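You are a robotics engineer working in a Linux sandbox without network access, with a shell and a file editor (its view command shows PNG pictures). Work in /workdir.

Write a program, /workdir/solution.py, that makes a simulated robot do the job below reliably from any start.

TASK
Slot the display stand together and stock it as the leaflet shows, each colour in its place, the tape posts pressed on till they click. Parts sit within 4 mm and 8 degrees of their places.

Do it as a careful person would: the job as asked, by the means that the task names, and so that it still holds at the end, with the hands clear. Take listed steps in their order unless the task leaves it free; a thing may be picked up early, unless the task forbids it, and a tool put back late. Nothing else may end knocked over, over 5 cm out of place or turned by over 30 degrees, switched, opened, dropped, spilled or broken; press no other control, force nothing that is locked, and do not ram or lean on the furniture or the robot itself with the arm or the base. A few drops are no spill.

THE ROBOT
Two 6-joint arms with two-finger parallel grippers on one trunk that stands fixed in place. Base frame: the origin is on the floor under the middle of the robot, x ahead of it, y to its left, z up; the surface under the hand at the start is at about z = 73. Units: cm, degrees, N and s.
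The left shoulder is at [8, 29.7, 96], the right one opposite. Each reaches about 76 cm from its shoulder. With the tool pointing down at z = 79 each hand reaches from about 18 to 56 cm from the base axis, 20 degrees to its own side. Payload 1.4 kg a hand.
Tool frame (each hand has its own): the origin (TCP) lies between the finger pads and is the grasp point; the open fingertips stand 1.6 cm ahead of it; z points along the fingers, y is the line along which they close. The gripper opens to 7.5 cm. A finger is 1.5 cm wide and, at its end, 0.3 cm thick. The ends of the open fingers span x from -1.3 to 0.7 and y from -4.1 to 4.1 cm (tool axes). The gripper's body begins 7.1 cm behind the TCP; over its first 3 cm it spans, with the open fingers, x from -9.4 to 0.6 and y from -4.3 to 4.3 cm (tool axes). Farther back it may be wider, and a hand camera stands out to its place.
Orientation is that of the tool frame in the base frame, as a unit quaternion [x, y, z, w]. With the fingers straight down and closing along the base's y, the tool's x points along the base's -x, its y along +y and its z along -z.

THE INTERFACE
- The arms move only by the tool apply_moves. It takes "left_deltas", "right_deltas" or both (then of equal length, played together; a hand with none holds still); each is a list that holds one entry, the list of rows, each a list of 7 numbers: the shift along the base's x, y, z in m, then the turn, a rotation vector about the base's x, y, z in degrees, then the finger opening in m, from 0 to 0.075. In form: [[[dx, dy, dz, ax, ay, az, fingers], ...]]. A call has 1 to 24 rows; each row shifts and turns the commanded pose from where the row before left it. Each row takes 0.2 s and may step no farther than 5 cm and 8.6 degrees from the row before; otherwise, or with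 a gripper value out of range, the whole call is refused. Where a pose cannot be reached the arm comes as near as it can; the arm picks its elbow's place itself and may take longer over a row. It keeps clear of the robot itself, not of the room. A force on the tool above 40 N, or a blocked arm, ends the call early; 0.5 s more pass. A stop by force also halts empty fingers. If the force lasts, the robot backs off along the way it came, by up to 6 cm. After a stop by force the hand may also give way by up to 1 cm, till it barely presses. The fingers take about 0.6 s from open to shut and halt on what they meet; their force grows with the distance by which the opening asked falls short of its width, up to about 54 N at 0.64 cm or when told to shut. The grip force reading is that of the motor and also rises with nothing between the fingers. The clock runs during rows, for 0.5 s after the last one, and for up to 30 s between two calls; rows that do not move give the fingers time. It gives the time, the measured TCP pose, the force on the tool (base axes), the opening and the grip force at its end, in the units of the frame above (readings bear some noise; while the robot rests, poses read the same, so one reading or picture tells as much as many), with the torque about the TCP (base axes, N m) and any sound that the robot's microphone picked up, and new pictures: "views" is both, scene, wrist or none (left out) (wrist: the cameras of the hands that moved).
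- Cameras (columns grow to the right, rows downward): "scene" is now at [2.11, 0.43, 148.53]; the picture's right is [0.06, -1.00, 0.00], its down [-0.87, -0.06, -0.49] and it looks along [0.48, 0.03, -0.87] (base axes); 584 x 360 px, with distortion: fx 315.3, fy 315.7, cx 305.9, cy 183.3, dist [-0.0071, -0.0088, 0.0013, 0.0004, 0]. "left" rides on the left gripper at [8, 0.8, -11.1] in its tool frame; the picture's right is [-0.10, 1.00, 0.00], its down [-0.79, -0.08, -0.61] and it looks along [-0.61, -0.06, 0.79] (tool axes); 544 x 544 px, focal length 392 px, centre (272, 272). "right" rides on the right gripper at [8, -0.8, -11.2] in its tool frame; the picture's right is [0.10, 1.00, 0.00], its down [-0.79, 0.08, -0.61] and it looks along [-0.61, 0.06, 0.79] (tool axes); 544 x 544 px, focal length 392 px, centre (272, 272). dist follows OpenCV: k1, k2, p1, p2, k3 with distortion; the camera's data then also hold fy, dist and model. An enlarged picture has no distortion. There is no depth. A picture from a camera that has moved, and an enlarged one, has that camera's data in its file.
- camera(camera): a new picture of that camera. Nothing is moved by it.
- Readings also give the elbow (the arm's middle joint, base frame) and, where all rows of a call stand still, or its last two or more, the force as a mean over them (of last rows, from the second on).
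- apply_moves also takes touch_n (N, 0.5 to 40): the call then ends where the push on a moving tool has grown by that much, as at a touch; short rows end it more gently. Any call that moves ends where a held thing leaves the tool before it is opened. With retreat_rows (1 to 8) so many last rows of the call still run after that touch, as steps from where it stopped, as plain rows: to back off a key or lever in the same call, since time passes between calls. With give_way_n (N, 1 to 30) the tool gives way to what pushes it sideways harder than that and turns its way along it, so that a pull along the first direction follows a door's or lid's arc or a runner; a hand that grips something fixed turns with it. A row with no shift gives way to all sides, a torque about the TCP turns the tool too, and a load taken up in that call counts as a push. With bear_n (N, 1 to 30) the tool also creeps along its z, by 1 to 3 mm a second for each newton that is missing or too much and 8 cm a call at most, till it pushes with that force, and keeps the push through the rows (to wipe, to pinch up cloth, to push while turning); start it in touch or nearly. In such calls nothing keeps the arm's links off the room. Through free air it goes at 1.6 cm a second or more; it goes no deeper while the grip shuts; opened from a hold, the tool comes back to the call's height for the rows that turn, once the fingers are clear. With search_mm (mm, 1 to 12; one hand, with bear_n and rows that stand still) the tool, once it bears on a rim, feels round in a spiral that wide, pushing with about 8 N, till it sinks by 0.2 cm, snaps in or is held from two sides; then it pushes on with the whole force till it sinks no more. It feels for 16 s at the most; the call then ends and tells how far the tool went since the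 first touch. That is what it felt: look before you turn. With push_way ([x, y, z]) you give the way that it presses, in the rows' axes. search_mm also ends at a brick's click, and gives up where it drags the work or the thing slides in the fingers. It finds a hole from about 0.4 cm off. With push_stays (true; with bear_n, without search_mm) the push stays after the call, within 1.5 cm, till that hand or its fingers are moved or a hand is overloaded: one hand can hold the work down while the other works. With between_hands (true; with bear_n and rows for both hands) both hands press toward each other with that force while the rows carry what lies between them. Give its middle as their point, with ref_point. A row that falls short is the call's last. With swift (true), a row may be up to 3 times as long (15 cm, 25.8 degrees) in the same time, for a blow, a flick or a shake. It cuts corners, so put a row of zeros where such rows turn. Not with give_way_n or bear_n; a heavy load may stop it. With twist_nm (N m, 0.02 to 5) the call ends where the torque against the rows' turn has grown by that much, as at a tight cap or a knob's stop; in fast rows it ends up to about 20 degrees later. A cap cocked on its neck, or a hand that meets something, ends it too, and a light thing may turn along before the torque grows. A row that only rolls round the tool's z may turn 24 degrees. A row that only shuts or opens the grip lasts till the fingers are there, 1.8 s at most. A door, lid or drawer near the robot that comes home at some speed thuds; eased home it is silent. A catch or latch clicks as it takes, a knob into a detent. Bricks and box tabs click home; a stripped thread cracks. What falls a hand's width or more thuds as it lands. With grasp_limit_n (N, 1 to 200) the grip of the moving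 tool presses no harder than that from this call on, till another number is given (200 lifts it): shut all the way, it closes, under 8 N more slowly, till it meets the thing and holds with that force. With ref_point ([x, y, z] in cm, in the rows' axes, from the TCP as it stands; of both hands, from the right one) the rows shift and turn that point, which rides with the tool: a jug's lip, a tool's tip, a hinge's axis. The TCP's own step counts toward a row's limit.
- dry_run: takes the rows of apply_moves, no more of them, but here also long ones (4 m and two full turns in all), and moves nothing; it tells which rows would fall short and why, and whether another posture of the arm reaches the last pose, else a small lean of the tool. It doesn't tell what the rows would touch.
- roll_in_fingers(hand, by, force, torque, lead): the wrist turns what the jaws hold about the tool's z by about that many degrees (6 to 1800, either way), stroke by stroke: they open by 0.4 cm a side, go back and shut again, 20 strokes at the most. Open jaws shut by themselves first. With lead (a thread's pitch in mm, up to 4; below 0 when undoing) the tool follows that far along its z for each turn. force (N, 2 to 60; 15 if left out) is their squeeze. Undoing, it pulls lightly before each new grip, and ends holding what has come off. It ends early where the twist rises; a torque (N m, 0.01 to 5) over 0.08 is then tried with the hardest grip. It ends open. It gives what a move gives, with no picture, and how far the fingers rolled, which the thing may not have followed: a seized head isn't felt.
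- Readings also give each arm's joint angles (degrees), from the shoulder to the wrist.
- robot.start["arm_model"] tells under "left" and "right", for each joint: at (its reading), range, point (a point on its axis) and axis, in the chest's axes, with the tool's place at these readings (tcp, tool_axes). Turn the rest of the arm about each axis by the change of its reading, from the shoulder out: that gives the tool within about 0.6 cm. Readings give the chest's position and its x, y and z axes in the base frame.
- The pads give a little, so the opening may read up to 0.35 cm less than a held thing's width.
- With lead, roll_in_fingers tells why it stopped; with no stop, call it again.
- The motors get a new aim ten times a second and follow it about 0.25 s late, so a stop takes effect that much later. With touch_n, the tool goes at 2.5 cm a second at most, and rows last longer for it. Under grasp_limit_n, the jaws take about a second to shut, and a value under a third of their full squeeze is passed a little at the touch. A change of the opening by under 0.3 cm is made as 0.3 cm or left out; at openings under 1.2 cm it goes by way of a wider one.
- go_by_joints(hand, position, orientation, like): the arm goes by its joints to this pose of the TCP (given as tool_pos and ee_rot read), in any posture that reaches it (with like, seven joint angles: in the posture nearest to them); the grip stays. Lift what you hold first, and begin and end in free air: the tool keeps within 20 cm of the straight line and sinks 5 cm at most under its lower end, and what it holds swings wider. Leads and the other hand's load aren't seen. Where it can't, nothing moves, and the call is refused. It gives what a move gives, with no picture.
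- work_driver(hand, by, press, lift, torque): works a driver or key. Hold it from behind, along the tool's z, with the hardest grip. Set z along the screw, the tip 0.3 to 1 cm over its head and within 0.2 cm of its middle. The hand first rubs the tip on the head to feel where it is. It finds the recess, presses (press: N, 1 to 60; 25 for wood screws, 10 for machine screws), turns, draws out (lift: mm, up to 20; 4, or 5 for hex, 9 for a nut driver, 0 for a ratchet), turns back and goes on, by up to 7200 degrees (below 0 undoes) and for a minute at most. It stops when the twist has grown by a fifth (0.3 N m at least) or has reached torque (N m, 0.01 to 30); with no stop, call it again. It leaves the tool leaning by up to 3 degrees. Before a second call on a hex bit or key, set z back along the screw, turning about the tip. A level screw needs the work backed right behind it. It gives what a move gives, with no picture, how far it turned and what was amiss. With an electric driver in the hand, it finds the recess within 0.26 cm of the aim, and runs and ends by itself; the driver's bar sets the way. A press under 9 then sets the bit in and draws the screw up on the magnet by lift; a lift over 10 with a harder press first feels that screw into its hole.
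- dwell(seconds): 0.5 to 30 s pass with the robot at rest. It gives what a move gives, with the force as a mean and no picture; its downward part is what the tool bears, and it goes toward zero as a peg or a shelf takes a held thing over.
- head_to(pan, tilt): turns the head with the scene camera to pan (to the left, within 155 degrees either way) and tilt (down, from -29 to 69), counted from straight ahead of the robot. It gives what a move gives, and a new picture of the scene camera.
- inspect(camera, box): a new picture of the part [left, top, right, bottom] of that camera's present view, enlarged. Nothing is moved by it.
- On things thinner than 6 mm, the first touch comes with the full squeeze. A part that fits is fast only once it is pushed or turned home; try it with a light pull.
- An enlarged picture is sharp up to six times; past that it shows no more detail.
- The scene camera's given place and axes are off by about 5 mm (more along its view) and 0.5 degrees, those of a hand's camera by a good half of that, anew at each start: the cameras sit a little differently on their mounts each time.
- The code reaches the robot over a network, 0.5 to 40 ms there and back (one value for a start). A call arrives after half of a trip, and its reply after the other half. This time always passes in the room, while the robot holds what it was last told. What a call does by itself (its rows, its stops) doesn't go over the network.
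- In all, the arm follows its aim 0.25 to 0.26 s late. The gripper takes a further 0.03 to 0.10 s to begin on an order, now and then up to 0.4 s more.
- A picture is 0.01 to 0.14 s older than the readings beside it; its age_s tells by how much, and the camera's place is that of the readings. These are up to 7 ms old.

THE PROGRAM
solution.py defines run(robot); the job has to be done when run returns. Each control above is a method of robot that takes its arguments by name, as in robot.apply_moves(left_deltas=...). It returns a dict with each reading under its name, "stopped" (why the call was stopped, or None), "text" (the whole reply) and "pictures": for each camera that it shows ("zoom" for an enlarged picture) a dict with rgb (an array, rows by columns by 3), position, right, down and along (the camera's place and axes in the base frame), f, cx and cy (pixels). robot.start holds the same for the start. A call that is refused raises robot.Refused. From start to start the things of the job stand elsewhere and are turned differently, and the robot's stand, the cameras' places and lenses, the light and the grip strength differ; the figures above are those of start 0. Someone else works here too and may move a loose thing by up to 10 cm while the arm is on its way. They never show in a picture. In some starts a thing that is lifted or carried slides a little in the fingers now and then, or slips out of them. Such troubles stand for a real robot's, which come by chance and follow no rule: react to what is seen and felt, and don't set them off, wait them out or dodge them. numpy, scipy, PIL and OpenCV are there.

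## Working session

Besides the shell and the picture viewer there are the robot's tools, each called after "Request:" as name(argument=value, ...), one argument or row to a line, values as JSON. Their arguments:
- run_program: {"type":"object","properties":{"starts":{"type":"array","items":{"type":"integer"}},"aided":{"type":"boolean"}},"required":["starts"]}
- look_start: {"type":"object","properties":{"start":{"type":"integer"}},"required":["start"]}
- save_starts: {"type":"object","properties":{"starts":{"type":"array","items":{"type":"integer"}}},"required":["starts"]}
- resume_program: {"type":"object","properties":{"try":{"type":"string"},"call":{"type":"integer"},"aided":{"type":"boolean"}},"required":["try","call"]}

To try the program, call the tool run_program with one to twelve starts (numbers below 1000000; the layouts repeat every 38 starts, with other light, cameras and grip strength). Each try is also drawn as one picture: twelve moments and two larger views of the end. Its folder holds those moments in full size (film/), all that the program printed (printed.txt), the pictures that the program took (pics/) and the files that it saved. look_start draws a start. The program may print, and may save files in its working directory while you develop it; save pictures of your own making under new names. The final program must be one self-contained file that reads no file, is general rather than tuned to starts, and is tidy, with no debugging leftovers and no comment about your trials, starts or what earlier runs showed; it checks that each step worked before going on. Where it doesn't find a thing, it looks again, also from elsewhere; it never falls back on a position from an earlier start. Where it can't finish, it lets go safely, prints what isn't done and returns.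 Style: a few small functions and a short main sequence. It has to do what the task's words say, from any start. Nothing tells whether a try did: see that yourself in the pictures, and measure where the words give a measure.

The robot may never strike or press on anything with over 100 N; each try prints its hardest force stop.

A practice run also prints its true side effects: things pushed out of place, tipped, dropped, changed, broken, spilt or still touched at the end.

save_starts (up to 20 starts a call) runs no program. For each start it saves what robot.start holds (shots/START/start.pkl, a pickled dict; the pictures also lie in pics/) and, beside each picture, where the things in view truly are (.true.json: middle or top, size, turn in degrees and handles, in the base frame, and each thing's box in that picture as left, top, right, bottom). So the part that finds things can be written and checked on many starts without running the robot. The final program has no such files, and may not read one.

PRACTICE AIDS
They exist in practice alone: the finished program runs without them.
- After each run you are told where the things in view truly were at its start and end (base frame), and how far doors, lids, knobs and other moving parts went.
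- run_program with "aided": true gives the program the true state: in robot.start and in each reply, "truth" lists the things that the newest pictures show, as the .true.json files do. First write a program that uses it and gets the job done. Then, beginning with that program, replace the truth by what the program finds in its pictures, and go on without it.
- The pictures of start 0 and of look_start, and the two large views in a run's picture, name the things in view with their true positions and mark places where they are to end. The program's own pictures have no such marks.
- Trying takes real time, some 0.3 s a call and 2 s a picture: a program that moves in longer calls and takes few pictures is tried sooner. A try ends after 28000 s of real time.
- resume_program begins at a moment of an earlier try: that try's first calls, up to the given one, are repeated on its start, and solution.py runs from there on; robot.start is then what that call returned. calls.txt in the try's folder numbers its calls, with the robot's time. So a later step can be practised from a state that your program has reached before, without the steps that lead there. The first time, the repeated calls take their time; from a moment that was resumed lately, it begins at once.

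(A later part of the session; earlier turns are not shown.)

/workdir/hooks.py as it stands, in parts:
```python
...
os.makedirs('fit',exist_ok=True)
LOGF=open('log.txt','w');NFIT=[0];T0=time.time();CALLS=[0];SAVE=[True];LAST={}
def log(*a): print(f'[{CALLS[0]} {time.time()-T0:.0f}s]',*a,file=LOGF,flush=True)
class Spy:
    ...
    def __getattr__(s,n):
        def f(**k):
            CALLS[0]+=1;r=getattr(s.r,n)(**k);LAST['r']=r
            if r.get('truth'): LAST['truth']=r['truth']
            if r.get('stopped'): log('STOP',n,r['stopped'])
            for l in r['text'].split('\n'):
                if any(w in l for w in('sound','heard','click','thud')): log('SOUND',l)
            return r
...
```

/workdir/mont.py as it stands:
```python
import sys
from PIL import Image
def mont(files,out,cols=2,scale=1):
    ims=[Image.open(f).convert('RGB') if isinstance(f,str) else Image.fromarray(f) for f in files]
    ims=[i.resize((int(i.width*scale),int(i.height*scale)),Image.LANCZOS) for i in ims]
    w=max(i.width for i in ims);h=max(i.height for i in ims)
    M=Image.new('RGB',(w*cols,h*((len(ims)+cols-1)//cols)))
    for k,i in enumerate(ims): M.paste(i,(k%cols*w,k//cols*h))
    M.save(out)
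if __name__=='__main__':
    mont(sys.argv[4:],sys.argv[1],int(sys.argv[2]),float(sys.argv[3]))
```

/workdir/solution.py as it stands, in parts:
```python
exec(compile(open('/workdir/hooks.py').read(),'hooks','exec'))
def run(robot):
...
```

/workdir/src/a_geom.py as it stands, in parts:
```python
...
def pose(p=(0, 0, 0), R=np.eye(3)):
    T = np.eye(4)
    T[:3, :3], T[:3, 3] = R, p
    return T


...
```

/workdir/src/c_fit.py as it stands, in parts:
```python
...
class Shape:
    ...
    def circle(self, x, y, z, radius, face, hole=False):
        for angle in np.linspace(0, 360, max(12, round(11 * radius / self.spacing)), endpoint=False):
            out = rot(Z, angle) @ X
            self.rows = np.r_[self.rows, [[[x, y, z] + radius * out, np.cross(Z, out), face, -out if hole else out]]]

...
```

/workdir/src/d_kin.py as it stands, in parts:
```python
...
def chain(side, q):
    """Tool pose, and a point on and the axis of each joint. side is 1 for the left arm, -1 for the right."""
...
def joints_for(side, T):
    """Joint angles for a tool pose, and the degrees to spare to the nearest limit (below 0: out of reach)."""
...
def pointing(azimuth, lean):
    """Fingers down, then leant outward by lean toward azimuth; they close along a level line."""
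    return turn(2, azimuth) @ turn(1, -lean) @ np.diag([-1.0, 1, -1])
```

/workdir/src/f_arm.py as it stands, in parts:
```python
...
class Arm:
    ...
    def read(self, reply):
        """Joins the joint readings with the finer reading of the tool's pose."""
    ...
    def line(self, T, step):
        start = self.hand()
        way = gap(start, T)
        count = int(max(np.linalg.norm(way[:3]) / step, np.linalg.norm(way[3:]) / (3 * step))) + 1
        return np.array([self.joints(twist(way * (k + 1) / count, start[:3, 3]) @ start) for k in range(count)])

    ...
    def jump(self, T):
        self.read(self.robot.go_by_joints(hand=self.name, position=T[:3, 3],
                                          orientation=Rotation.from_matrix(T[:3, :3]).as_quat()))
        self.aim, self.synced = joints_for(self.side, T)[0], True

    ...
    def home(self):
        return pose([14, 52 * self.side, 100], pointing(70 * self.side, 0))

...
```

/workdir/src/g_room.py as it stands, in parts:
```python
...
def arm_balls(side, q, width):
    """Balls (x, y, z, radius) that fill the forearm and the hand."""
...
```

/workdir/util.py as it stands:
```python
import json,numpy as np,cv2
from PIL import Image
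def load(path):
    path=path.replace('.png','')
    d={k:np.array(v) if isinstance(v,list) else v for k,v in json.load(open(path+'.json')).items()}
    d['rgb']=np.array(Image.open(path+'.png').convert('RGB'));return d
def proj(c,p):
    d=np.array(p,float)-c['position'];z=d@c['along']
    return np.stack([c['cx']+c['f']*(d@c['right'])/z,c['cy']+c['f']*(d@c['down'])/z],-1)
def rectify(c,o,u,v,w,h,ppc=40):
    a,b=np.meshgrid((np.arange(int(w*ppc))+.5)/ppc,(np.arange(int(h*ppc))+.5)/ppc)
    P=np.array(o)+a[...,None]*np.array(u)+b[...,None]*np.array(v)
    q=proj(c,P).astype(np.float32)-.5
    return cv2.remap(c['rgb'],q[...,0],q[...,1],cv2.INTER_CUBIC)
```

```bash
cd /workdir && cat runs/018_start19/log.txt runs/018_start22/log.txt | cut -c1-200; python3 mont.py /tmp/m.png 2 1 $(ls runs/018_start19/fit/*.jpg | tail -1) $(ls runs/018_start22/fit/*.jpg | tail -1)
```

```text
[9 6s]   fit1 level m=0.99 n=637 move [-0.25  0.    0.53  0.1  -0.48  0.03] sd [0.04 0.01 0.06 0.23 0.16 0.09]
[9 8s]   fit2 find_rack m=0.82 n=473 move [0.01 0.03 0.   0.13 0.   0.07] sd [0.02 0.03 0.   0.15 0.   0.11]
[9 8s]   fit3 find_rack m=0.82 n=327 move [-0.    0.04  0.    0.17  0.    0.08] sd [0.02 0.03 0.   0.15 0.   0.13]
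[9 12s] survey True
[9 12s]   route left [[26.0, 27.0, 101.0]] short -0.1 0.0s
[10 14s] > find_fingertips left
[11 15s] < find_fingertips (True, array([  7.96,   1.1 , -11.21]))
[11 15s]   route left [[28.0, 12.0, 94.0]] short -0.1 0.0s
[14 17s]   fit4 sight m=0.80 n=1268 move [-0.5   0.58  0.08  1.13  2.97 -1.55] sd [0.04 0.03 0.03 0.07 0.12 0.04]
[14 17s]   route left [[30.0, 23.0, 94.0]] short -0.1 0.0s
[16 19s]   fit5 sight m=0.77 n=1369 move [ 0.05  0.04 -0.14 -0.15  0.43  0.11] sd [0.04 0.03 0.03 0.07 0.09 0.05]
[16 19s]   route left [[25.0, 4.0, 94.0]] short -0.1 0.0s
[18 21s]   fit6 sight m=0.85 n=1296 move [0.11 0.06 0.2  0.31 0.03 0.01] sd [0.03 0.03 0.03 0.06 0.1  0.03]
[18 21s]   route left [[14.0, 51.0, 100.0]] short -0.1 0.0s
[20 23s] cal True [-0.16 -0.27 -0.43 -2.16  0.55  1.11  0.01 -0.02  0.05 -0.17 -0.09 -0.18 -0.53 -0.04 -0.11] [  7.96   1.1  -11.21]
[20 23s]   route right [[26.0, -27.0, 101.0]] short -0.1 0.0s
[21 24s] > find_fingertips right
[22 24s] < find_fingertips (False, array([  8.01,  -0.83, -11.19]))
[22 24s]   route right [[26.0, -27.0, 101.0]] short -0.1 0.0s
[23 25s] > find_fingertips right
[24 26s] < find_fingertips (True, array([  7.75,  -0.86, -11.34]))
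[24 26s]   route right [[28.0, -13.0, 94.0]] short -0.1 0.0s
[27 28s]   fit7 sight m=0.90 n=1435 move [-0.44 -0.31  0.04 -0.52  1.72 -0.19] sd [0.03 0.03 0.03 0.07 0.1  0.04]
[27 28s]   route right [[30.0, -24.0, 94.0]] short -0.1 0.0s
[29 30s]   fit8 sight m=0.89 n=1619 move [ 0.17 -0.13 -0.05  0.2   0.13 -0.36] sd [0.03 0.03 0.03 0.06 0.08 0.04]
[29 30s]   route right [[25.0, -5.0, 94.0]] short -0.1 0.0s
[31 32s]   fit9 sight m=0.88 n=1732 move [-0.06 -0.04  0.13  0.04  0.07 -0.07] sd [0.03 0.03 0.03 0.06 0.08 0.03]
[31 32s]   route right [[14.0, -52.0, 100.0]] short -0.1 0.0s
[33 35s] cal True [-0.05 -0.23 -0.14 -1.15  0.46 -0.33 -0.06  0.08  0.04 -0.   -0.21 -0.1  -0.2   0.13 -0.09] [  7.75  -0.86 -11.34]
[33 35s] 0.2947072977050767 left [[-0.77  0.    0.64  1.22]
 [ 0.    1.    0.    0.  ]
 [-0.64  0.   -0.77  6.15]
 [ 0.    0.    0.    1.  ]]
[33 35s]   route left [[44.0, 24.0, 87.0]] short -0.1 0.0s
[35 36s]   fit10 sight m=0.00 n=0 move [0. 0. 0. 0. 0. 0.] sd [0.57 0.49 0.22 0.47 0.48 0.45]
[35 36s]   fit11 look_at m=0.00 n=0 move [0. 0. 0. 0. 0. 0.] sd [0.3 0.3 0.  0.  0.  1. ]
[12 7s]   fit1 level m=0.98 n=770 move [-0.33 -0.07  0.65 -0.54  0.03 -0.15] sd [0.03 0.01 0.06 0.21 0.13 0.09]
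[12 9s]   fit2 find_rack m=0.83 n=471 move [-0.03 -0.01  0.   -0.11  0.    0.01] sd [0.02 0.02 0.   0.15 0.   0.12]
[12 10s]   fit3 find_rack m=0.85 n=459 move [-0.03 -0.    0.   -0.02  0.    0.08] sd [0.02 0.03 0.   0.16 0.   0.13]
[12 16s] survey True
[12 16s]   route left [[26.0, 27.0, 101.0]] short -0.1 0.0s
[13 19s] > find_fingertips left
[14 19s] < find_fingertips (True, array([  8.07,   0.7 , -11.13]))
[14 19s]   route left [[27.0, 17.0, 94.0]] short -0.1 0.0s
[17 21s]   fit4 sight m=0.86 n=1065 move [ 0.26  0.08 -0.03 -0.66 -0.04  2.8 ] sd [0.03 0.03 0.03 0.07 0.1  0.04]
[17 21s]   route left [[29.0, 27.0, 94.0]] short -0.1 0.0s
[19 23s]   fit5 sight m=0.87 n=1331 move [ 0.19  0.22 -0.   -0.09  0.1   0.33] sd [0.04 0.03 0.04 0.07 0.09 0.04]
[19 23s]   route left [[25.0, 8.0, 94.0]] short -0.1 0.0s
[21 25s]   fit6 sight m=0.87 n=1385 move [-0.02  0.05  0.05 -0.1  -0.17  0.01] sd [0.02 0.03 0.03 0.06 0.07 0.03]
[21 25s]   route left [[14.0, 52.0, 100.0]] short -0.1 0.0s
[22 26s] cal True [ 0.51 -0.23  0.17  0.25  0.29 -2.   -0.05 -0.07  0.01 -0.16 -0.15  0.38 -0.19 -0.19 -0.03] [  8.07   0.7  -11.13]
[22 26s]   route right [[26.0, -27.0, 101.0]] short -0.1 0.0s
[23 28s] > find_fingertips right
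[24 28s] < find_fingertips (True, array([  7.81,  -1.1 , -11.11]))
[24 28s]   route right [[27.0, -9.0, 94.0]] short -0.1 0.0s
[27 31s]   fit7 sight m=0.87 n=1645 move [ 0.13  0.88  0.23  1.27 -0.89  1.91] sd [0.03 0.03 0.03 0.08 0.1  0.04]
[27 31s]   route right [[30.0, -18.0, 94.0]] short -0.1 0.0s
[29 32s]   fit8 sight m=0.90 n=1993 move [ 0.16 -0.14 -0.07 -0.31 -0.36 -0.48] sd [0.03 0.03 0.03 0.06 0.07 0.04]
[29 32s]   route right [[24.0, 1.0, 94.0]] short -0.1 0.0s
[31 35s]   fit9 sight m=0.88 n=1694 move [ 0.07  0.06  0.27  0.26 -0.08  0.15] sd [0.03 0.03 0.03 0.06 0.09 0.03]
[31 35s]   route right [[14.0, -52.0, 100.0]] short -0.1 0.0s
[33 37s] cal True [-0.49  0.58  0.32  1.11  0.09  1.05 -0.1  -0.02 -0.01  0.04 -0.24  0.19 -0.04 -0.31  0.03] [  7.81  -1.1  -11.11]
[33 37s] 0.3435789047374425 left [[-0.87  0.    0.5   1.43]
 [ 0.    1.    0.    0.  ]
 [-0.5   0.   -0.87  6.24]
 [ 0.    0.    0.    1.  ]]
[33 37s]   route left [[53.0, 28.0, 88.0]] short -0.1 0.0s
[36 39s]   fit10 sight m=0.00 n=0 move [0. 0. 0. 0. 0. 0.] sd [0.6  0.55 0.23 0.47 0.48 0.45]
[36 39s]   fit11 look_at m=0.00 n=0 move [0. 0. 0. 0. 0. 0.] sd [0.3 0.3 0.  0.  0.  1. ]
```

View /tmp/m.png

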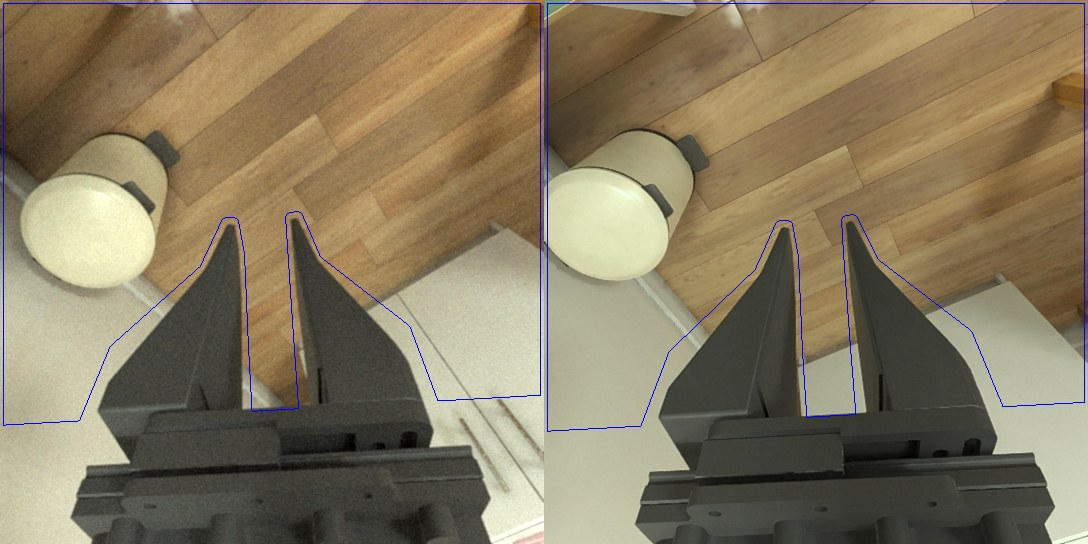

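```bash
cd /workdir && tail -6 runs/018_start19/calls.txt | cut -c1-400; ls runs/018_start19/pics | tail -4; cat runs/018_start19/pics/$(ls runs/018_start19/pics | grep json | tail -1)
```

```text
30 49.9 s apply_moves
31 49.9 s camera
32 55.5 s apply_moves
33 56.2 s apply_moves
34 57.5 s apply_moves
35 57.5 s camera
036_right.json
036_right.png
041_left.json
041_left.png
{"position": [19.66, 44.81, 111.3], "right": [-0.7944, 0.5899, 0.1445], "down": [0.5786, 0.6625, 0.4758], "along": [0.1849, 0.4617, -0.8676], "f": 392.5, "cx": 272.0, "cy": 272.0, "age_s": 0.022}
```

View /workdir/runs/018_start19/film.png

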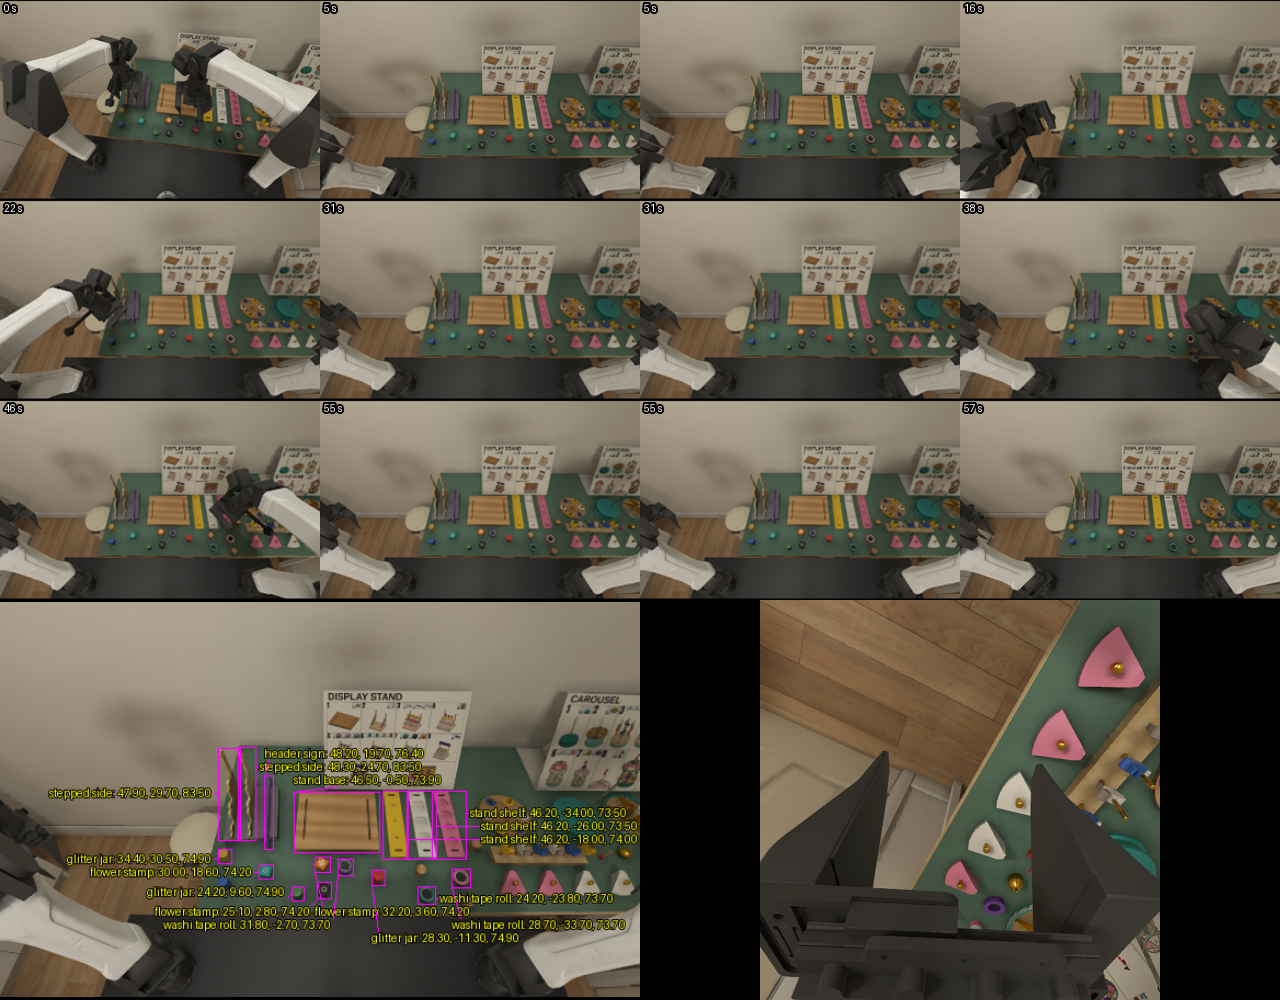

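```bash
cd /workdir && python3 - <<'E'
s=open('hooks.py').read()
s=s.replace("            if r.get('truth')","            print(CALLS[0],n,{a:(np.array(b).round(4).tolist() if 'deltas' in a else b) for a,b in k.items()},'\\n',r['text'],file=TEXT,flush=True)\n            if r.get('truth')")
s=s.replace("LOGF=open","TEXT=open('text.txt','w');LOGF=open")
open('hooks.py','w').write(s)
E
```

```text
(no output)
```

Request:
run_program(
  starts=[19],
)

```text
start 19: the program crashed; ended at 58 s after 35 calls; force stops 0; side effects: none; picture: runs/019_start19/film.png
truly, at the start (base frame, cm): stand base middle [46.5, -0.5, 73.9], turned -90.0 degrees; stepped side middle [47.9, 29.7, 83.5], turned -85.0 degrees; stepped side middle [48.3, 24.7, 83.5], turned -85.0 degrees; header sign middle [48.2, 19.7, 76.4], turned 5.0 degrees; stand shelf middle [46.2, -26.0, 73.5], turned 0.0 degrees; stand shelf middle [46.2, -34.0, 73.5], turned 0.0 degrees; stand shelf middle [46.2, -18.0, 74.0], turned 0.0 degrees; washi tape roll middle [24.2, -23.8, 73.7], turned -100.0 degrees; flower stamp middle [32.2, 3.6, 74.2], turned -119.0 degrees; washi tape roll middle [28.7, -33.7, 73.7], turned -59.0 degrees; flower stamp middle [25.1, 2.8, 74.2], turned 69.0 degrees; washi tape roll middle [31.8, -2.7, 73.7], turned 168.0 degrees; flower stamp middle [30.0, 18.6, 74.2], turned 79.0 degrees; glitter jar middle [28.3, -11.3, 74.9], turned 34.0 degrees; glitter jar middle [34.4, 30.5, 74.9], turned 14.0 degrees; glitter jar middle [24.2, 9.6, 74.9], turned 33.0 degrees
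truly, at the end (base frame, cm): stand base middle [46.5, -0.5, 73.9], turned -90.0 degrees; stepped side middle [47.9, 29.7, 83.5], turned -85.0 degrees; stepped side middle [48.3, 24.7, 83.5], turned -85.0 degrees; header sign middle [48.2, 19.7, 76.4], turned 5.0 degrees; stand shelf middle [46.2, -26.0, 73.5], turned 0.0 degrees; stand shelf middle [46.2, -34.0, 73.5], turned 0.0 degrees; stand shelf middle [46.2, -18.0, 74.0], turned 0.0 degrees; washi tape roll middle [24.2, -23.8, 73.7], turned -100.0 degrees; flower stamp middle [32.2, 3.6, 74.2], turned -119.0 degrees; washi tape roll middle [28.7, -33.7, 73.7], turned -59.0 degrees; flower stamp middle [25.1, 2.8, 74.2], turned 69.0 degrees; washi tape roll middle [31.8, -2.7, 73.7], turned 168.0 degrees; flower stamp middle [30.0, 18.6, 74.2], turned 79.0 degrees; glitter jar middle [28.3, -11.3, 74.9], turned 34.0 degrees; glitter jar middle [34.4, 30.5, 74.9], turned 14.0 degrees; glitter jar middle [24.2, 9.6, 74.9], turned 33.0 degrees
Traceback (most recent call last):
  File "solution.py", line 8, in run
    pick(b,part,plan);log('width',a.width)
    ~~~~^^^^^^^^^^^^^
  File "/workdir/src/j_pick.py", line 45, in pick
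    look_at(bench, arm, part)
    ~~~~~~~^^^^^^^^^^^^^^^^^^
  File "/workdir/src/j_pick.py", line 22, in look_at
    raise Trouble(f"the {part.name} isn't where it was")
<run_path>.Trouble: the right side isn't where it was
```

```bash
cd /workdir && grep -A22 '^34 ' runs/019_start19/text.txt | cut -c1-900
```

```text
34 apply_moves {'left_deltas': [[[0.0238, 0.002, -0.003, -0.0844, 4.7047, -2.9414, 0.021], [0.0258, -0.0007, -0.0039, 0.8614, 4.6325, -3.0952, 0.021], [0.0275, -0.004, -0.0048, 1.776, 4.3919, -3.2768, 0.021], [0.0194, -0.0036, -0.0114, 1.9812, -1.7942, -3.5648, 0.021], [0.0194, -0.0054, -0.0109, 1.8643, -1.9154, -3.5601, 0.021], [0.0193, -0.0072, -0.0104, 1.7399, -2.0291, -3.5554, 0.021], [0.019, -0.009, -0.0099, 1.6083, -2.1349, -3.5508, 0.021], [0.0185, -0.0108, -0.0093, 1.4702, -2.2323, -3.5463, 0.021], [0.0178, -0.0125, -0.0087, 1.326, -2.3208, -3.5418, 0.021], [0.0169, -0.0142, -0.0082, 1.1763, -2.4001, -3.5375, 0.021], [0.0159, -0.0158, -0.0076, 1.0217, -2.4699, -3.5333, 0.021], [0.0147, -0.0173, -0.007, 0.8628, -2.5297, -3.5291, 0.021], [0.0134, -0.0188, -0.0064, 0.7002, -2.5794, -3.5251, 0.021], [0.0119, -0.0201, -0.0058, 0.5346, -2.6187, -3.5213, 0.021], [0.0103, -0.0213, -0.005
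 clock: 57.7
left_tool_pos: [21.82, 50.99, 99.34]
left_ee_rot: [-0.493, 0.864, 0.037, -0.098]
left_wrist_force: [-4.0, -3.9, -2.0]
left_moment: [0.01, -0.03, -0.02]
left_grip_width: 2.07
left_finger_force: 0.2
left_joint angles: [-49.8, 15.6, 0.0, 86.1, 87.4, 97.8, 10.3]
left_elbow: [11.89, 36.99, 121.42]
left hand out of reach, approached as far as the arm can: row 1 (row 1: joint 4 at its end (1 is at the shoulder); short by 2.1 cm and 5.0 degrees)
right_tool_pos: [14.75, -54.79, 100.12]
right_ee_rot: [0.581, 0.81, -0.017, -0.078]
right_wrist_force: [-0.3, 1.9, -2.4]
right_moment: [-0.1, 0.01, -0.07]
right_grip_width: 7.51
right_finger_force: 0.0
right_joint angles: [-67.3, 13.6, 0.0, 86.2, 86.9, 96.3, 4.4]
right_elbow: [9.21, -37.59, 121.71]
left joints allow a turn about the tool's z of: [130.0, -110.0]
chest position: [-0.02, -0.01, 96.01]
chest axes: [[1.0, 0.0, 0.0], [0.0, 1.0, 0.0], [0.0, 0.0, 1.0]]
head pan, tilt: [0.0, 56.0]
```

```bash
cd /workdir && grep -n -E '^[0-9]+ |reach' runs/019_start19/text.txt | cut -c1-190 | grep -B1 reach; python3 -c "
import pickle
s=pickle.load(open('shots/19/start.pkl','rb'))
for j in s['arm_model']['left']['joints'] if 'joints' in s['arm_model']['left'] else s['arm_model']['left'].items(): print(j)
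print(s.keys())
"; grep -A12 -E '^(19|20) ' runs/019_start19/text.txt | cut -c1-1800
```

```text
76:10 apply_moves {'left_deltas': [[[-0.0013, 0.0004, -0.0051, 1.3019, 1.4656, 1.0948, 0.075], [0.0187, -0.0116, 0.0031, 4.2522, -0.5619, -5.4198, 0.075], [0.0172, -0.013, 0.0027, 4.1535, -1
86:left hand out of reach, approached as far as the arm can: row 15 (row 15: the arm would meet the robot's body; short by 1.7 cm and 6.0 degrees)
--
175:19 apply_moves {'left_deltas': [[[0.0002, 0.0184, 0.0028, 2.4895, 3.9837, 1.5175, 0.075], [-0.0011, 0.0177, 0.0043, 2.1902, 4.1533, 1.6383, 0.075], [0.0175, 0.02, 0.0033, -0.157, 0.9015,
185:left hand out of reach, approached as far as the arm can: row 21 (row 21: joint 4 at its end (1 is at the shoulder); short by 1.1 cm and 2.0 degrees)
--
222:21 apply_moves {'right_deltas': [[[0.0012, -0.0065, 0.0028, -3.0216, 0.9528, -1.37, 0.075], [0.019, 0.0124, 0.003, -4.131, -0.5494, 5.4015, 0.075], [0.0174, 0.0138, 0.0026, -4.0342, -1.0
240:right hand out of reach, approached as far as the arm can: row 15 (row 15: the arm would meet the robot's body; short by 1.5 cm and 5.0 degrees)
--
391:34 apply_moves {'left_deltas': [[[0.0238, 0.002, -0.003, -0.0844, 4.7047, -2.9414, 0.021], [0.0258, -0.0007, -0.0039, 0.8614, 4.6325, -3.0952, 0.021], [0.0275, -0.004, -0.0048, 1.776, 4.
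401:left hand out of reach, approached as far as the arm can: row 1 (row 1: joint 4 at its end (1 is at the shoulder); short by 2.1 cm and 5.0 degrees)
('at', [13.8, 10.57, 0.0, 100.75, 68.74, 90.48, 13.39])
('range', [[-148.0, 173.0], [-88.0, 118.0], [0.0, 0.0], [2.0, 175.0], [-88.0, 88.0], [2.0, 178.0], [-118.0, 118.0]])
('point', [[6.0, 30.0, -4.09], [7.94, 29.52, 0.0], [7.94, 29.52, 0.0], [12.64, 28.37, 25.95], [36.93, 22.4, 22.63], [40.75, 21.46, 15.23], [36.92, 22.43, 11.7]])
('axis', [[0.0, 0.0, -1.0], [0.2386, 0.9711, 0.0], [0.0, 0.0, 0.0], [0.2386, 0.9711, 0.0], [0.2386, 0.9711, 0.0], [0.9711, -0.2386, -0.001], [-0.001, -0.0085, 1.0]])
('slides', [False, False, False, False, False, False, False])
('tcp', [32.54, 22.58, -1.4])
('tool_axes', [[-1.0, 0.0072, -0.001], [0.0072, 0.9999, 0.0085], [0.001, 0.0085, -1.0]])
dict_keys(['stopped', 'text', 'clock', 'left_tool_pos', 'left_ee_rot', 'left_wrist_force', 'left_moment', 'left_grip_width', 'left_finger_force', 'left_joint angles', 'left_elbow', 'right_tool_pos', 'right_ee_rot', 'right_wrist_force', 'right_moment', 'right_grip_width', 'right_finger_force', 'right_joint angles', 'right_elbow', 'chest position', 'chest axes', 'head pan, tilt', 'pictures', 'arm_model'])
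19 apply_moves {'left_deltas': [[[0.0002, 0.0184, 0.0028, 2.4895, 3.9837, 1.5175, 0.075], [-0.0011, 0.0177, 0.0043, 2.1902, 4.1533, 1.6383, 0.075], [0.0175, 0.02, 0.0033, -0.157, 0.9015, 2.9372, 0.075], [0.0155, 0.0214, 0.0033, -0.2614, 0.8584, 2.9301, 0.075], [0.0133, 0.0225, 0.0033, -0.3589, 0.8037, 2.9235, 0.075], [0.011, 0.0234, 0.0032, -0.4482, 0.7384, 2.9172, 0.075], [0.0087, 0.0241, 0.0032, -0.5282, 0.6636, 2.9113, 0.075], [0.0064, 0.0246, 0.0032, -0.5979, 0.5805, 2.9058, 0.075], [0.0041, 0.0248, 0.0032, -0.6565, 0.4903, 2.9006, 0.075], [0.0017, 0.0248, 0.0031, -0.7034, 0.3945, 2.8958, 0.075], [-0.0006, 0.0247, 0.0031, -0.7378, 0.2944, 2.8914, 0.075], [-0.0028, 0.0243, 0.0031, -0.7596, 0.1916, 2.8874, 0.075], [-0.005, 0.0237, 0.003, -0.7686, 0.0876, 2.8838, 0.075], [-0.0071, 0.0229, 0.003, -0.7646, -0.0162, 2.8805, 0.075], [-0.0091, 0.0219, 0.003, -0.748, -0.1181, 2.8777, 0.075], [-0.011, 0.0207, 0.0029, -0.7189, -0.2168, 2.8752, 0.075], [-0.0128, 0.0194, 0.0029, -0.678, -0.3107, 2.873, 0.075], [-0.0144, 0.0179, 0.0028, -0.6259, -0.3987, 2.8713, 0.075], [-0.0158, 0.0164, 0.0028, -0.5633, -0.4793, 2.8699, 0.075], [-0.0171, 0.0147, 0.0027, -0.4913, -0.5513, 2.869, 0.075], [-0.0182, 0.0129, 0.0027, -0.4109, -0.6139, 2.8684, 0.075], [-0.0192, 0.011, 0.0026, -0.3232, -0.6659, 2.8682, 0.075], [-0.0199, 0.0091, 0.0026, -0.2297, -0.7067, 2.8683, 0.075], [-0.0204, 0.0071, 0.0026, -0.1316, -0.7356, 2.8689, 0.075]]]} 
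 clock: 31.1
left_tool_pos: [21.63, 50.95, 99.2]
left_ee_rot: [-0.497, 0.861, 0.039, -0.099]
left_wrist_force: [-4.7, -5.5, -2.6]
left_moment: [0.1, -0.04, 0.06]
left_grip_width: 7.51
left_finger_force: 0.1
left_joint angles: [-49.9, 15.4, 0.0, 86.8, 87.1, 98.1, 10.7]
left_elbow: [11.8, 36.89, 121.5]
left hand out of reach, approached as far as the arm can: row 21 (row 21: joint 4 at its end (1 is at the shoulder); short by 1.1 cm and 2.0 degrees)
right_tool_pos: [14.09, -52.42, 99.85]
right_ee_rot: [0.577, 0.817, -0.005, -0.002]
--
20 apply_moves {'left_deltas': [[[0.0, 0.0, 0.0, 0.0, 0.0, 0.0, 0.075]]]} 
 clock: 31.8
left_tool_pos: [21.65, 50.9, 99.25]
left_ee_rot: [-0.495, 0.863, 0.036, -0.099]
left_wrist_force: [-3.0, -5.7, -2.6]
left_mean force: [-3.64, -5.53, -3.51]
left_moment: [0.09, 0.02, 0.03]
left_grip_width: 7.51
left_finger_force: 0.1
left_joint angles: [-49.9, 15.4, 0.0, 86.7, 87.3, 97.8, 10.4]
left_elbow: [11.8, 36.89, 121.5]
right_tool_pos: [14.09, -52.41, 99.85]
right_ee_rot: [0.577, 0.817, -0.005, -0.002]
```

```bash
cd /workdir && cat > solution.py <<'E'
exec(compile(open('/workdir/hooks.py').read(),'hooks','exec'))
def run(robot):
    a=Arm(robot,1);r=Arm(robot,-1);r.jump(r.home())
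    a.jump(pose([38,22,98],pointing(-10,20)))
    T0=chain(1,a.aim)[0];out=[];rng=np.random.default_rng(int(abs(robot.start['left_tool_pos'][0])*100))
    while len(out)<350:
        p=np.array([rng.uniform(12,42),rng.uniform(-15,55),rng.choice([rng.uniform(74,82),rng.uniform(74,105)])])
        az=np.degrees(np.arctan2(p[1]-30,p[0]-6))+rng.uniform(-70,70);ln=rng.uniform(0,60)
        T=pose(p,pointing(az,ln));q,sp=joints_for(1,T)
        if sp<3: continue
        path=[chain(1,x)[0] for x in np.linspace(a.aim,q,13)]
        rows=[[*(gap(A,B)*[.01,.01,.01,1,1,1]),.05] for A,B in zip(path,path[1:])]
        t=robot.dry_run(left_deltas=[rows])['text'];out.append((np.linspace(a.aim,q,13),t))
    pickle.dump(out,open('probe.pkl','wb'))
E
```

```text
(no output)
```

Request:
run_program(
  starts=[19,22],
)

```text
start 19: the program ran to its end; ended at 5 s after 352 calls; force stops 0; side effects: none; picture: runs/020_start19/film.png
truly, at the start (base frame, cm): stand base middle [46.5, -0.5, 73.9], turned -90.0 degrees; stepped side middle [47.9, 29.7, 83.5], turned -85.0 degrees; stepped side middle [48.3, 24.7, 83.5], turned -85.0 degrees; header sign middle [48.2, 19.7, 76.4], turned 5.0 degrees; stand shelf middle [46.2, -26.0, 73.5], turned 0.0 degrees; stand shelf middle [46.2, -34.0, 73.5], turned 0.0 degrees; stand shelf middle [46.2, -18.0, 74.0], turned 0.0 degrees; washi tape roll middle [24.2, -23.8, 73.7], turned -100.0 degrees; flower stamp middle [32.2, 3.6, 74.2], turned -119.0 degrees; washi tape roll middle [28.7, -33.7, 73.7], turned -59.0 degrees; flower stamp middle [25.1, 2.8, 74.2], turned 69.0 degrees; washi tape roll middle [31.8, -2.7, 73.7], turned 168.0 degrees; flower stamp middle [30.0, 18.6, 74.2], turned 79.0 degrees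; glitter jar middle [28.3, -11.3, 74.9], turned 34.0 degrees; glitter jar middle [34.4, 30.5, 74.9], turned 14.0 degrees; glitter jar middle [24.2, 9.6, 74.9], turned 33.0 degrees
truly, at the end (base frame, cm): stand base middle [46.5, -0.5, 73.9], turned -90.0 degrees; stepped side middle [47.9, 29.7, 83.5], turned -85.0 degrees; stepped side middle [48.3, 24.7, 83.5], turned -85.0 degrees; header sign middle [48.2, 19.7, 76.4], turned 5.0 degrees; stand shelf middle [46.2, -26.0, 73.5], turned 0.0 degrees; stand shelf middle [46.2, -34.0, 73.5], turned 0.0 degrees; stand shelf middle [46.2, -18.0, 74.0], turned 0.0 degrees; washi tape roll middle [24.2, -23.8, 73.7], turned -100.0 degrees; flower stamp middle [32.2, 3.6, 74.2], turned -119.0 degrees; washi tape roll middle [28.7, -33.7, 73.7], turned -59.0 degrees; flower stamp middle [25.1, 2.8, 74.2], turned 69.0 degrees; washi tape roll middle [31.8, -2.7, 73.7], turned 168.0 degrees; flower stamp middle [30.0, 18.6, 74.2], turned 79.0 degrees; glitter jar middle [28.3, -11.3, 74.9], turned 34.0 degrees; glitter jar middle [34.4, 30.5, 74.9], turned 14.0 degrees; glitter jar middle [24.2, 9.6, 74.9], turned 33.0 degrees

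start 22: the program ran to its end; ended at 4 s after 352 calls; force stops 0; side effects: none; picture: runs/020_start22/film.png
truly, at the start (base frame, cm): stand base middle [46.5, 4.5, 73.9], turned -90.0 degrees; stepped side middle [55.7, 32.4, 83.5], turned -96.0 degrees; stepped side middle [55.2, 27.4, 83.5], turned -96.0 degrees; header sign middle [54.2, 22.5, 76.4], turned -6.0 degrees; stand shelf middle [46.2, -21.0, 73.5], turned 0.0 degrees; stand shelf middle [46.0, -28.7, 73.5], turned -4.0 degrees; stand shelf middle [44.9, -13.0, 74.0], turned 2.0 degrees; washi tape roll middle [29.4, -18.5, 73.7], turned 8.0 degrees; flower stamp middle [28.7, 5.8, 74.2], turned -146.0 degrees; washi tape roll middle [25.7, -33.5, 73.7], turned -145.0 degrees; flower stamp middle [25.9, 32.2, 74.2], turned 21.0 degrees; washi tape roll middle [23.4, -8.3, 73.7], turned 138.0 degrees; flower stamp middle [27.9, 24.8, 74.2], turned 130.0 degrees; glitter jar middle [32.3, 18.3, 74.9], turned -28.0 degrees; glitter jar middle [35.2, 23.4, 74.9], turned 103.0 degrees; glitter jar middle [30.5, -1.7, 74.9], turned -176.0 degrees
truly, at the end (base frame, cm): stand base middle [46.5, 4.5, 73.9], turned -90.0 degrees; stepped side middle [55.7, 32.4, 83.5], turned -96.0 degrees; stepped side middle [55.2, 27.4, 83.5], turned -96.0 degrees; header sign middle [54.2, 22.5, 76.4], turned -6.0 degrees; stand shelf middle [46.2, -21.0, 73.5], turned 0.0 degrees; stand shelf middle [46.0, -28.7, 73.5], turned -4.0 degrees; stand shelf middle [44.9, -13.0, 74.0], turned 2.0 degrees; washi tape roll middle [29.4, -18.5, 73.7], turned 8.0 degrees; flower stamp middle [28.7, 5.8, 74.2], turned -146.0 degrees; washi tape roll middle [25.7, -33.5, 73.7], turned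 -145.0 degrees; flower stamp middle [25.9, 32.2, 74.2], turned 21.0 degrees; washi tape roll middle [23.4, -8.3, 73.7], turned 138.0 degrees; flower stamp middle [27.9, 24.8, 74.2], turned 130.0 degrees; glitter jar middle [32.3, 18.3, 74.9], turned -28.0 degrees; glitter jar middle [35.2, 23.4, 74.9], turned 103.0 degrees; glitter jar middle [30.5, -1.7, 74.9], turned -176.0 degrees
```

```bash
cd /workdir && python3 -c "
import pickle,re,collections
o=pickle.load(open('runs/020_start19/probe.pkl','rb'))
c=collections.Counter(re.sub(r'[-0-9.]+','N',t)[:260] for q,t in o)
for k,v in c.most_common(6): print(v,k)
print([t for q,t in o if 'body' in t][:3])
"
```

```text
260 every row is in reach
27 left hand would fall short: row N (row N: the arm would meet the robot's body; short by N cm and N degrees; no clear posture reaches the last pose from here; it does with the tool turned by [N, N, N] degrees about the base axes)
13 left hand would fall short: row N, N, N (row N: the arm would meet the robot's body; short by N cm and N degrees; no clear posture reaches the last pose from here)
11 left hand would fall short: row N, N (row N: the arm would meet the robot's body; short by N cm and N degrees; no clear posture reaches the last pose from here; it does with the tool turned by [N, N, N] degrees about the base axes)
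11 left hand would fall short: row N, N, N (row N: the arm would meet the robot's body; short by N cm and N degrees; no clear posture reaches the last pose from here; it does with the tool turned by [N, N, N] degrees about the base axes)
9 left hand would fall short: row N, N (row N: the arm would meet the robot's body; short by N cm and N degrees; no clear posture reaches the last pose from here)
["left hand would fall short: row 10, 11, 12 (row 10: the arm would meet the robot's body; short by 2.3 cm and 1.0 degrees; no clear posture reaches the last pose from here)", "left hand would fall short: row 11, 12 (row 11: the arm would meet the robot's body; short by 1.0 cm and 3.0 degrees; no clear posture reaches the last pose from here)", "left hand would fall short: row 11, 12 (row 11: the arm would meet the robot's body; short by 0.7 cm and 1.0 degrees; no clear posture reaches the last pose from here; it does with the tool turned by [-9.0, 11.0, -6.0] degrees about the base axes)"]
```

```bash
cd /workdir && cat > t17.py <<'E'
exec(open('dev.py').read())
import re
o=pickle.load(open('runs/020_start19/probe.pkl','rb'))+pickle.load(open('runs/020_start22/probe.pkl','rb'))
good=[];bad=[]
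for qs,t in o:
    m=re.search(r'\(row (\d+): ([^;]*)',t)
    if not m: good+=list(qs[6:])
    elif 'body' in m[2]: k=int(m[1]);bad.append(qs[k]);good+=list(qs[6:k])
    else: print(t[:100])
print(len(good),len(bad))
G=np.array([arm_balls(1,q,5) for q in good]);B=np.array([arm_balls(1,q,5) for q in bad])
pickle.dump((G,B,good,bad),open('/tmp/gb.pkl','wb'))
# occupied space by good balls: plot min x vs y for z slices
im=np.full((420,3*500,3),255,np.uint8)
P=G[:,:-6].reshape(-1,4)
for k,(z0,z1) in enumerate([(70,82),(82,92),(92,104)]):
    for p in P[(P[:,2]>z0)&(P[:,2]<=z1)&(P[:,0]<28)]:
        cv2.circle(im,(int(k*500+(62-p[1])*5.5),int((45-p[0])*7)),int(p[3]*6),(150,220,150),-1)
    for b in B:
        for p in b[[-7,-10]]:
            if z0<p[2]<=z1: cv2.circle(im,(int(k*500+(62-p[1])*5.5),int((45-p[0])*7)),3,(255,0,0) if p[3]<3 else (0,0,255),-1)
    for x in range(0,40,10): cv2.line(im,(k*500,(45-x)*7),(k*500+490,(45-x)*7),(0,0,0),1)
    for y in range(-20,61,10): cv2.line(im,(int(k*500+(62-y)*5.5),0),(int(k*500+(62-y)*5.5),420),(0,0,0),1)
Image.fromarray(im).save('/tmp/m.png')
E
python3 t17.py
```

```text
4500 181
```

View /tmp/m.png

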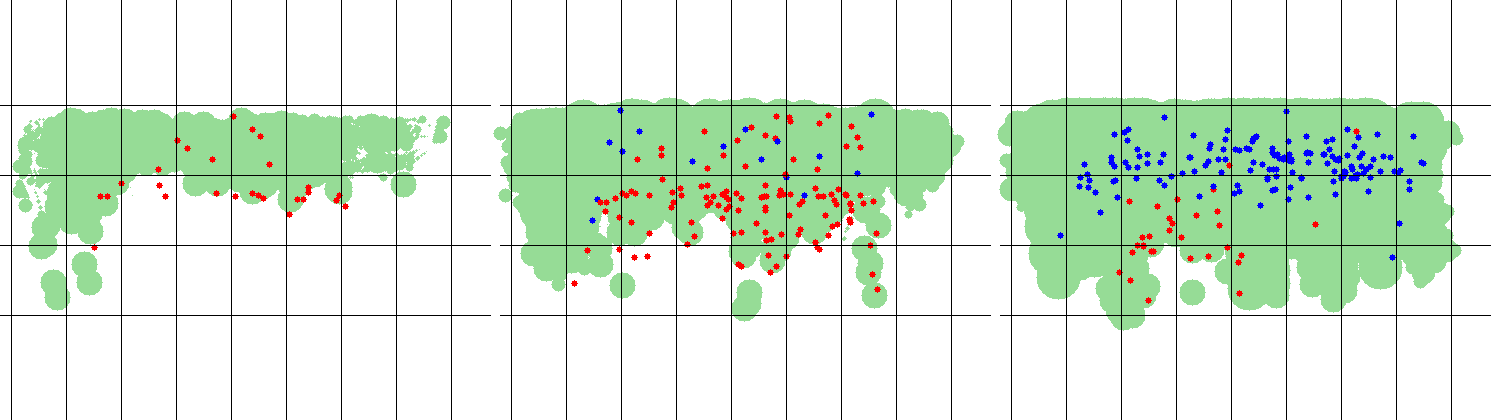

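```bash
cd /workdir && cat > t18.py <<'E'
exec(open('dev.py').read())
G,B,good,bad=pickle.load(open('/tmp/gb.pkl','rb'))
def cl(P,p):
    x0,y0,z0,r,z1=p
    d=np.stack([P[...,0]-x0,abs(P[...,1])-y0,P[...,2]-z0],-1);a=np.linalg.norm(d.clip(0),axis=-1)+d.max(-1).clip(max=0)
    e=np.stack([np.hypot(P[...,0]-6,abs(P[...,1])-30)-r,P[...,2]-z1],-1);b=np.linalg.norm(e.clip(0),axis=-1)+e.max(-1).clip(max=0)
    return (np.minimum(a,b)-P[...,3]).min(-1)
G=G[:,:-6];B=B[:,:-6];G=G[G[...,0].min(1)<24]
from scipy.optimize import differential_evolution as de
r=de(lambda p:(np.clip(.3-cl(G,p),0,1)).sum()+3*(np.clip(cl(B,p)+.3,0,1)).sum(),[(12,20),(35,50),(80,95),(3,12),(90,120)],maxiter=25,popsize=8,seed=1,polish=False)
p=r.x;print(p,r.fun,(cl(G,p)<0).sum(),len(G),(cl(B,p)>0).sum())
c=cl(B,p)
for i in np.argsort(-c)[:25]: print(round(c[i],1),bad[i].round(0),chain(1,bad[i])[0][:3,3].round(0),B[i,-1,:3].round(0))
print(np.sort(cl(G,p))[:30])
E
python3 t18.py
```

```text
[17.06 43.87 85.69  5.22 99.79] 105.91588228214462 74 2226 22
2.1 [ 62. -37. 149.  62. 121.  71.] [16. 22. 90.] [ 3. 18. 96.]
1.6 [ -3. -24. 147.  38.  98.  22.] [25. 32. 88.] [14. 26. 96.]
1.2 [ 27. -42. 149.  65. 110.  65.] [17. 26. 90.] [ 8. 19. 98.]
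1.1 [-60. -36. 141.  67.  94.  24.] [12. 39. 92.] [ 11.  29. 103.]
1.1 [-37. -36. 129.  85.  93.  48.] [15. 34. 98.] [ 14.  25. 109.]
0.8 [ 46.   1. 150.  11.  91.   2.] [22. 13. 80.] [14. 22. 89.]
0.5 [-11. -21. 142.  42.  90.   1.] [25. 34. 89.] [14. 31. 98.]
0.4 [  9.   4. 161.  10.  65. -79.] [23. 24. 76.] [22. 37. 84.]
0.4 [ 57.  13. 135.   9.  88.  -3.] [23.  4. 80.] [17. 14. 88.]
0.4 [ 65.  16. 120.   4.  72. -19.] [ 20. -10.  87.] [21.  4. 90.]
0.4 [-76.   4. 147.  25.  50. -67.] [19. 49. 81.] [ 5. 49. 85.]
0.3 [ 61.  23. 123.  11.  83. -16.] [23. -2. 79.] [20. 10. 87.]
0.3 [ 62. -13. 139.  40.  85. -22.] [16. 11. 88.] [15. 22. 97.]
0.2 [ 69.  24. 115.   4.  88.  -2.] [ 22. -11.  84.] [17.  2. 88.]
0.2 [ 57.  25. 108.  31.  38. -65.] [19. -9. 87.] [28.  2. 88.]
0.2 [ 44.  18. 153. -13.  69. -42.] [22. 10. 74.] [22. 23. 81.]
0.1 [  5. -25. 157.  40.  72. -62.] [21. 27. 84.] [16. 38. 92.]
0.1 [ 87.  25. 107.  17. 128.  46.] [ 16. -14.  87.] [ 4. -7. 89.]
0.1 [-22.   5. 158.  12.  93.  46.] [22. 34. 76.] [18. 25. 88.]
0.1 [ 67.  31. 107.  25.  95.  16.] [22. -6. 80.] [14.  3. 89.]
0.1 [ 48.  12. 140.  23.  90.  -2.] [21. 14. 79.] [15. 21. 90.]
0.1 [ 71. -13. 140.  38.  89.  -2.] [13. 10. 87.] [10. 21. 97.]
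-0.0 [ 49.  13. 144.   8.  76. -41.] [22.  9. 77.] [23. 21. 86.]
-0.1 [ 45. -11. 161.  16. 104.  43.] [19. 19. 80.] [ 7. 19. 88.]
-0.1 [-50. -28. 139.  56.  90.  -1.] [16. 42. 92.] [  9.  34. 102.]
[-3.33 -2.72 -1.55 -1.55 -1.38 -1.19 -1.16 -1.1  -1.   -1.   -0.94 -0.94 -0.93 -0.89 -0.87 -0.86 -0.79 -0.77 -0.76 -0.75 -0.75 -0.71 -0.65 -0.65 -0.61 -0.61 -0.6  -0.59 -0.58 -0.57]
```

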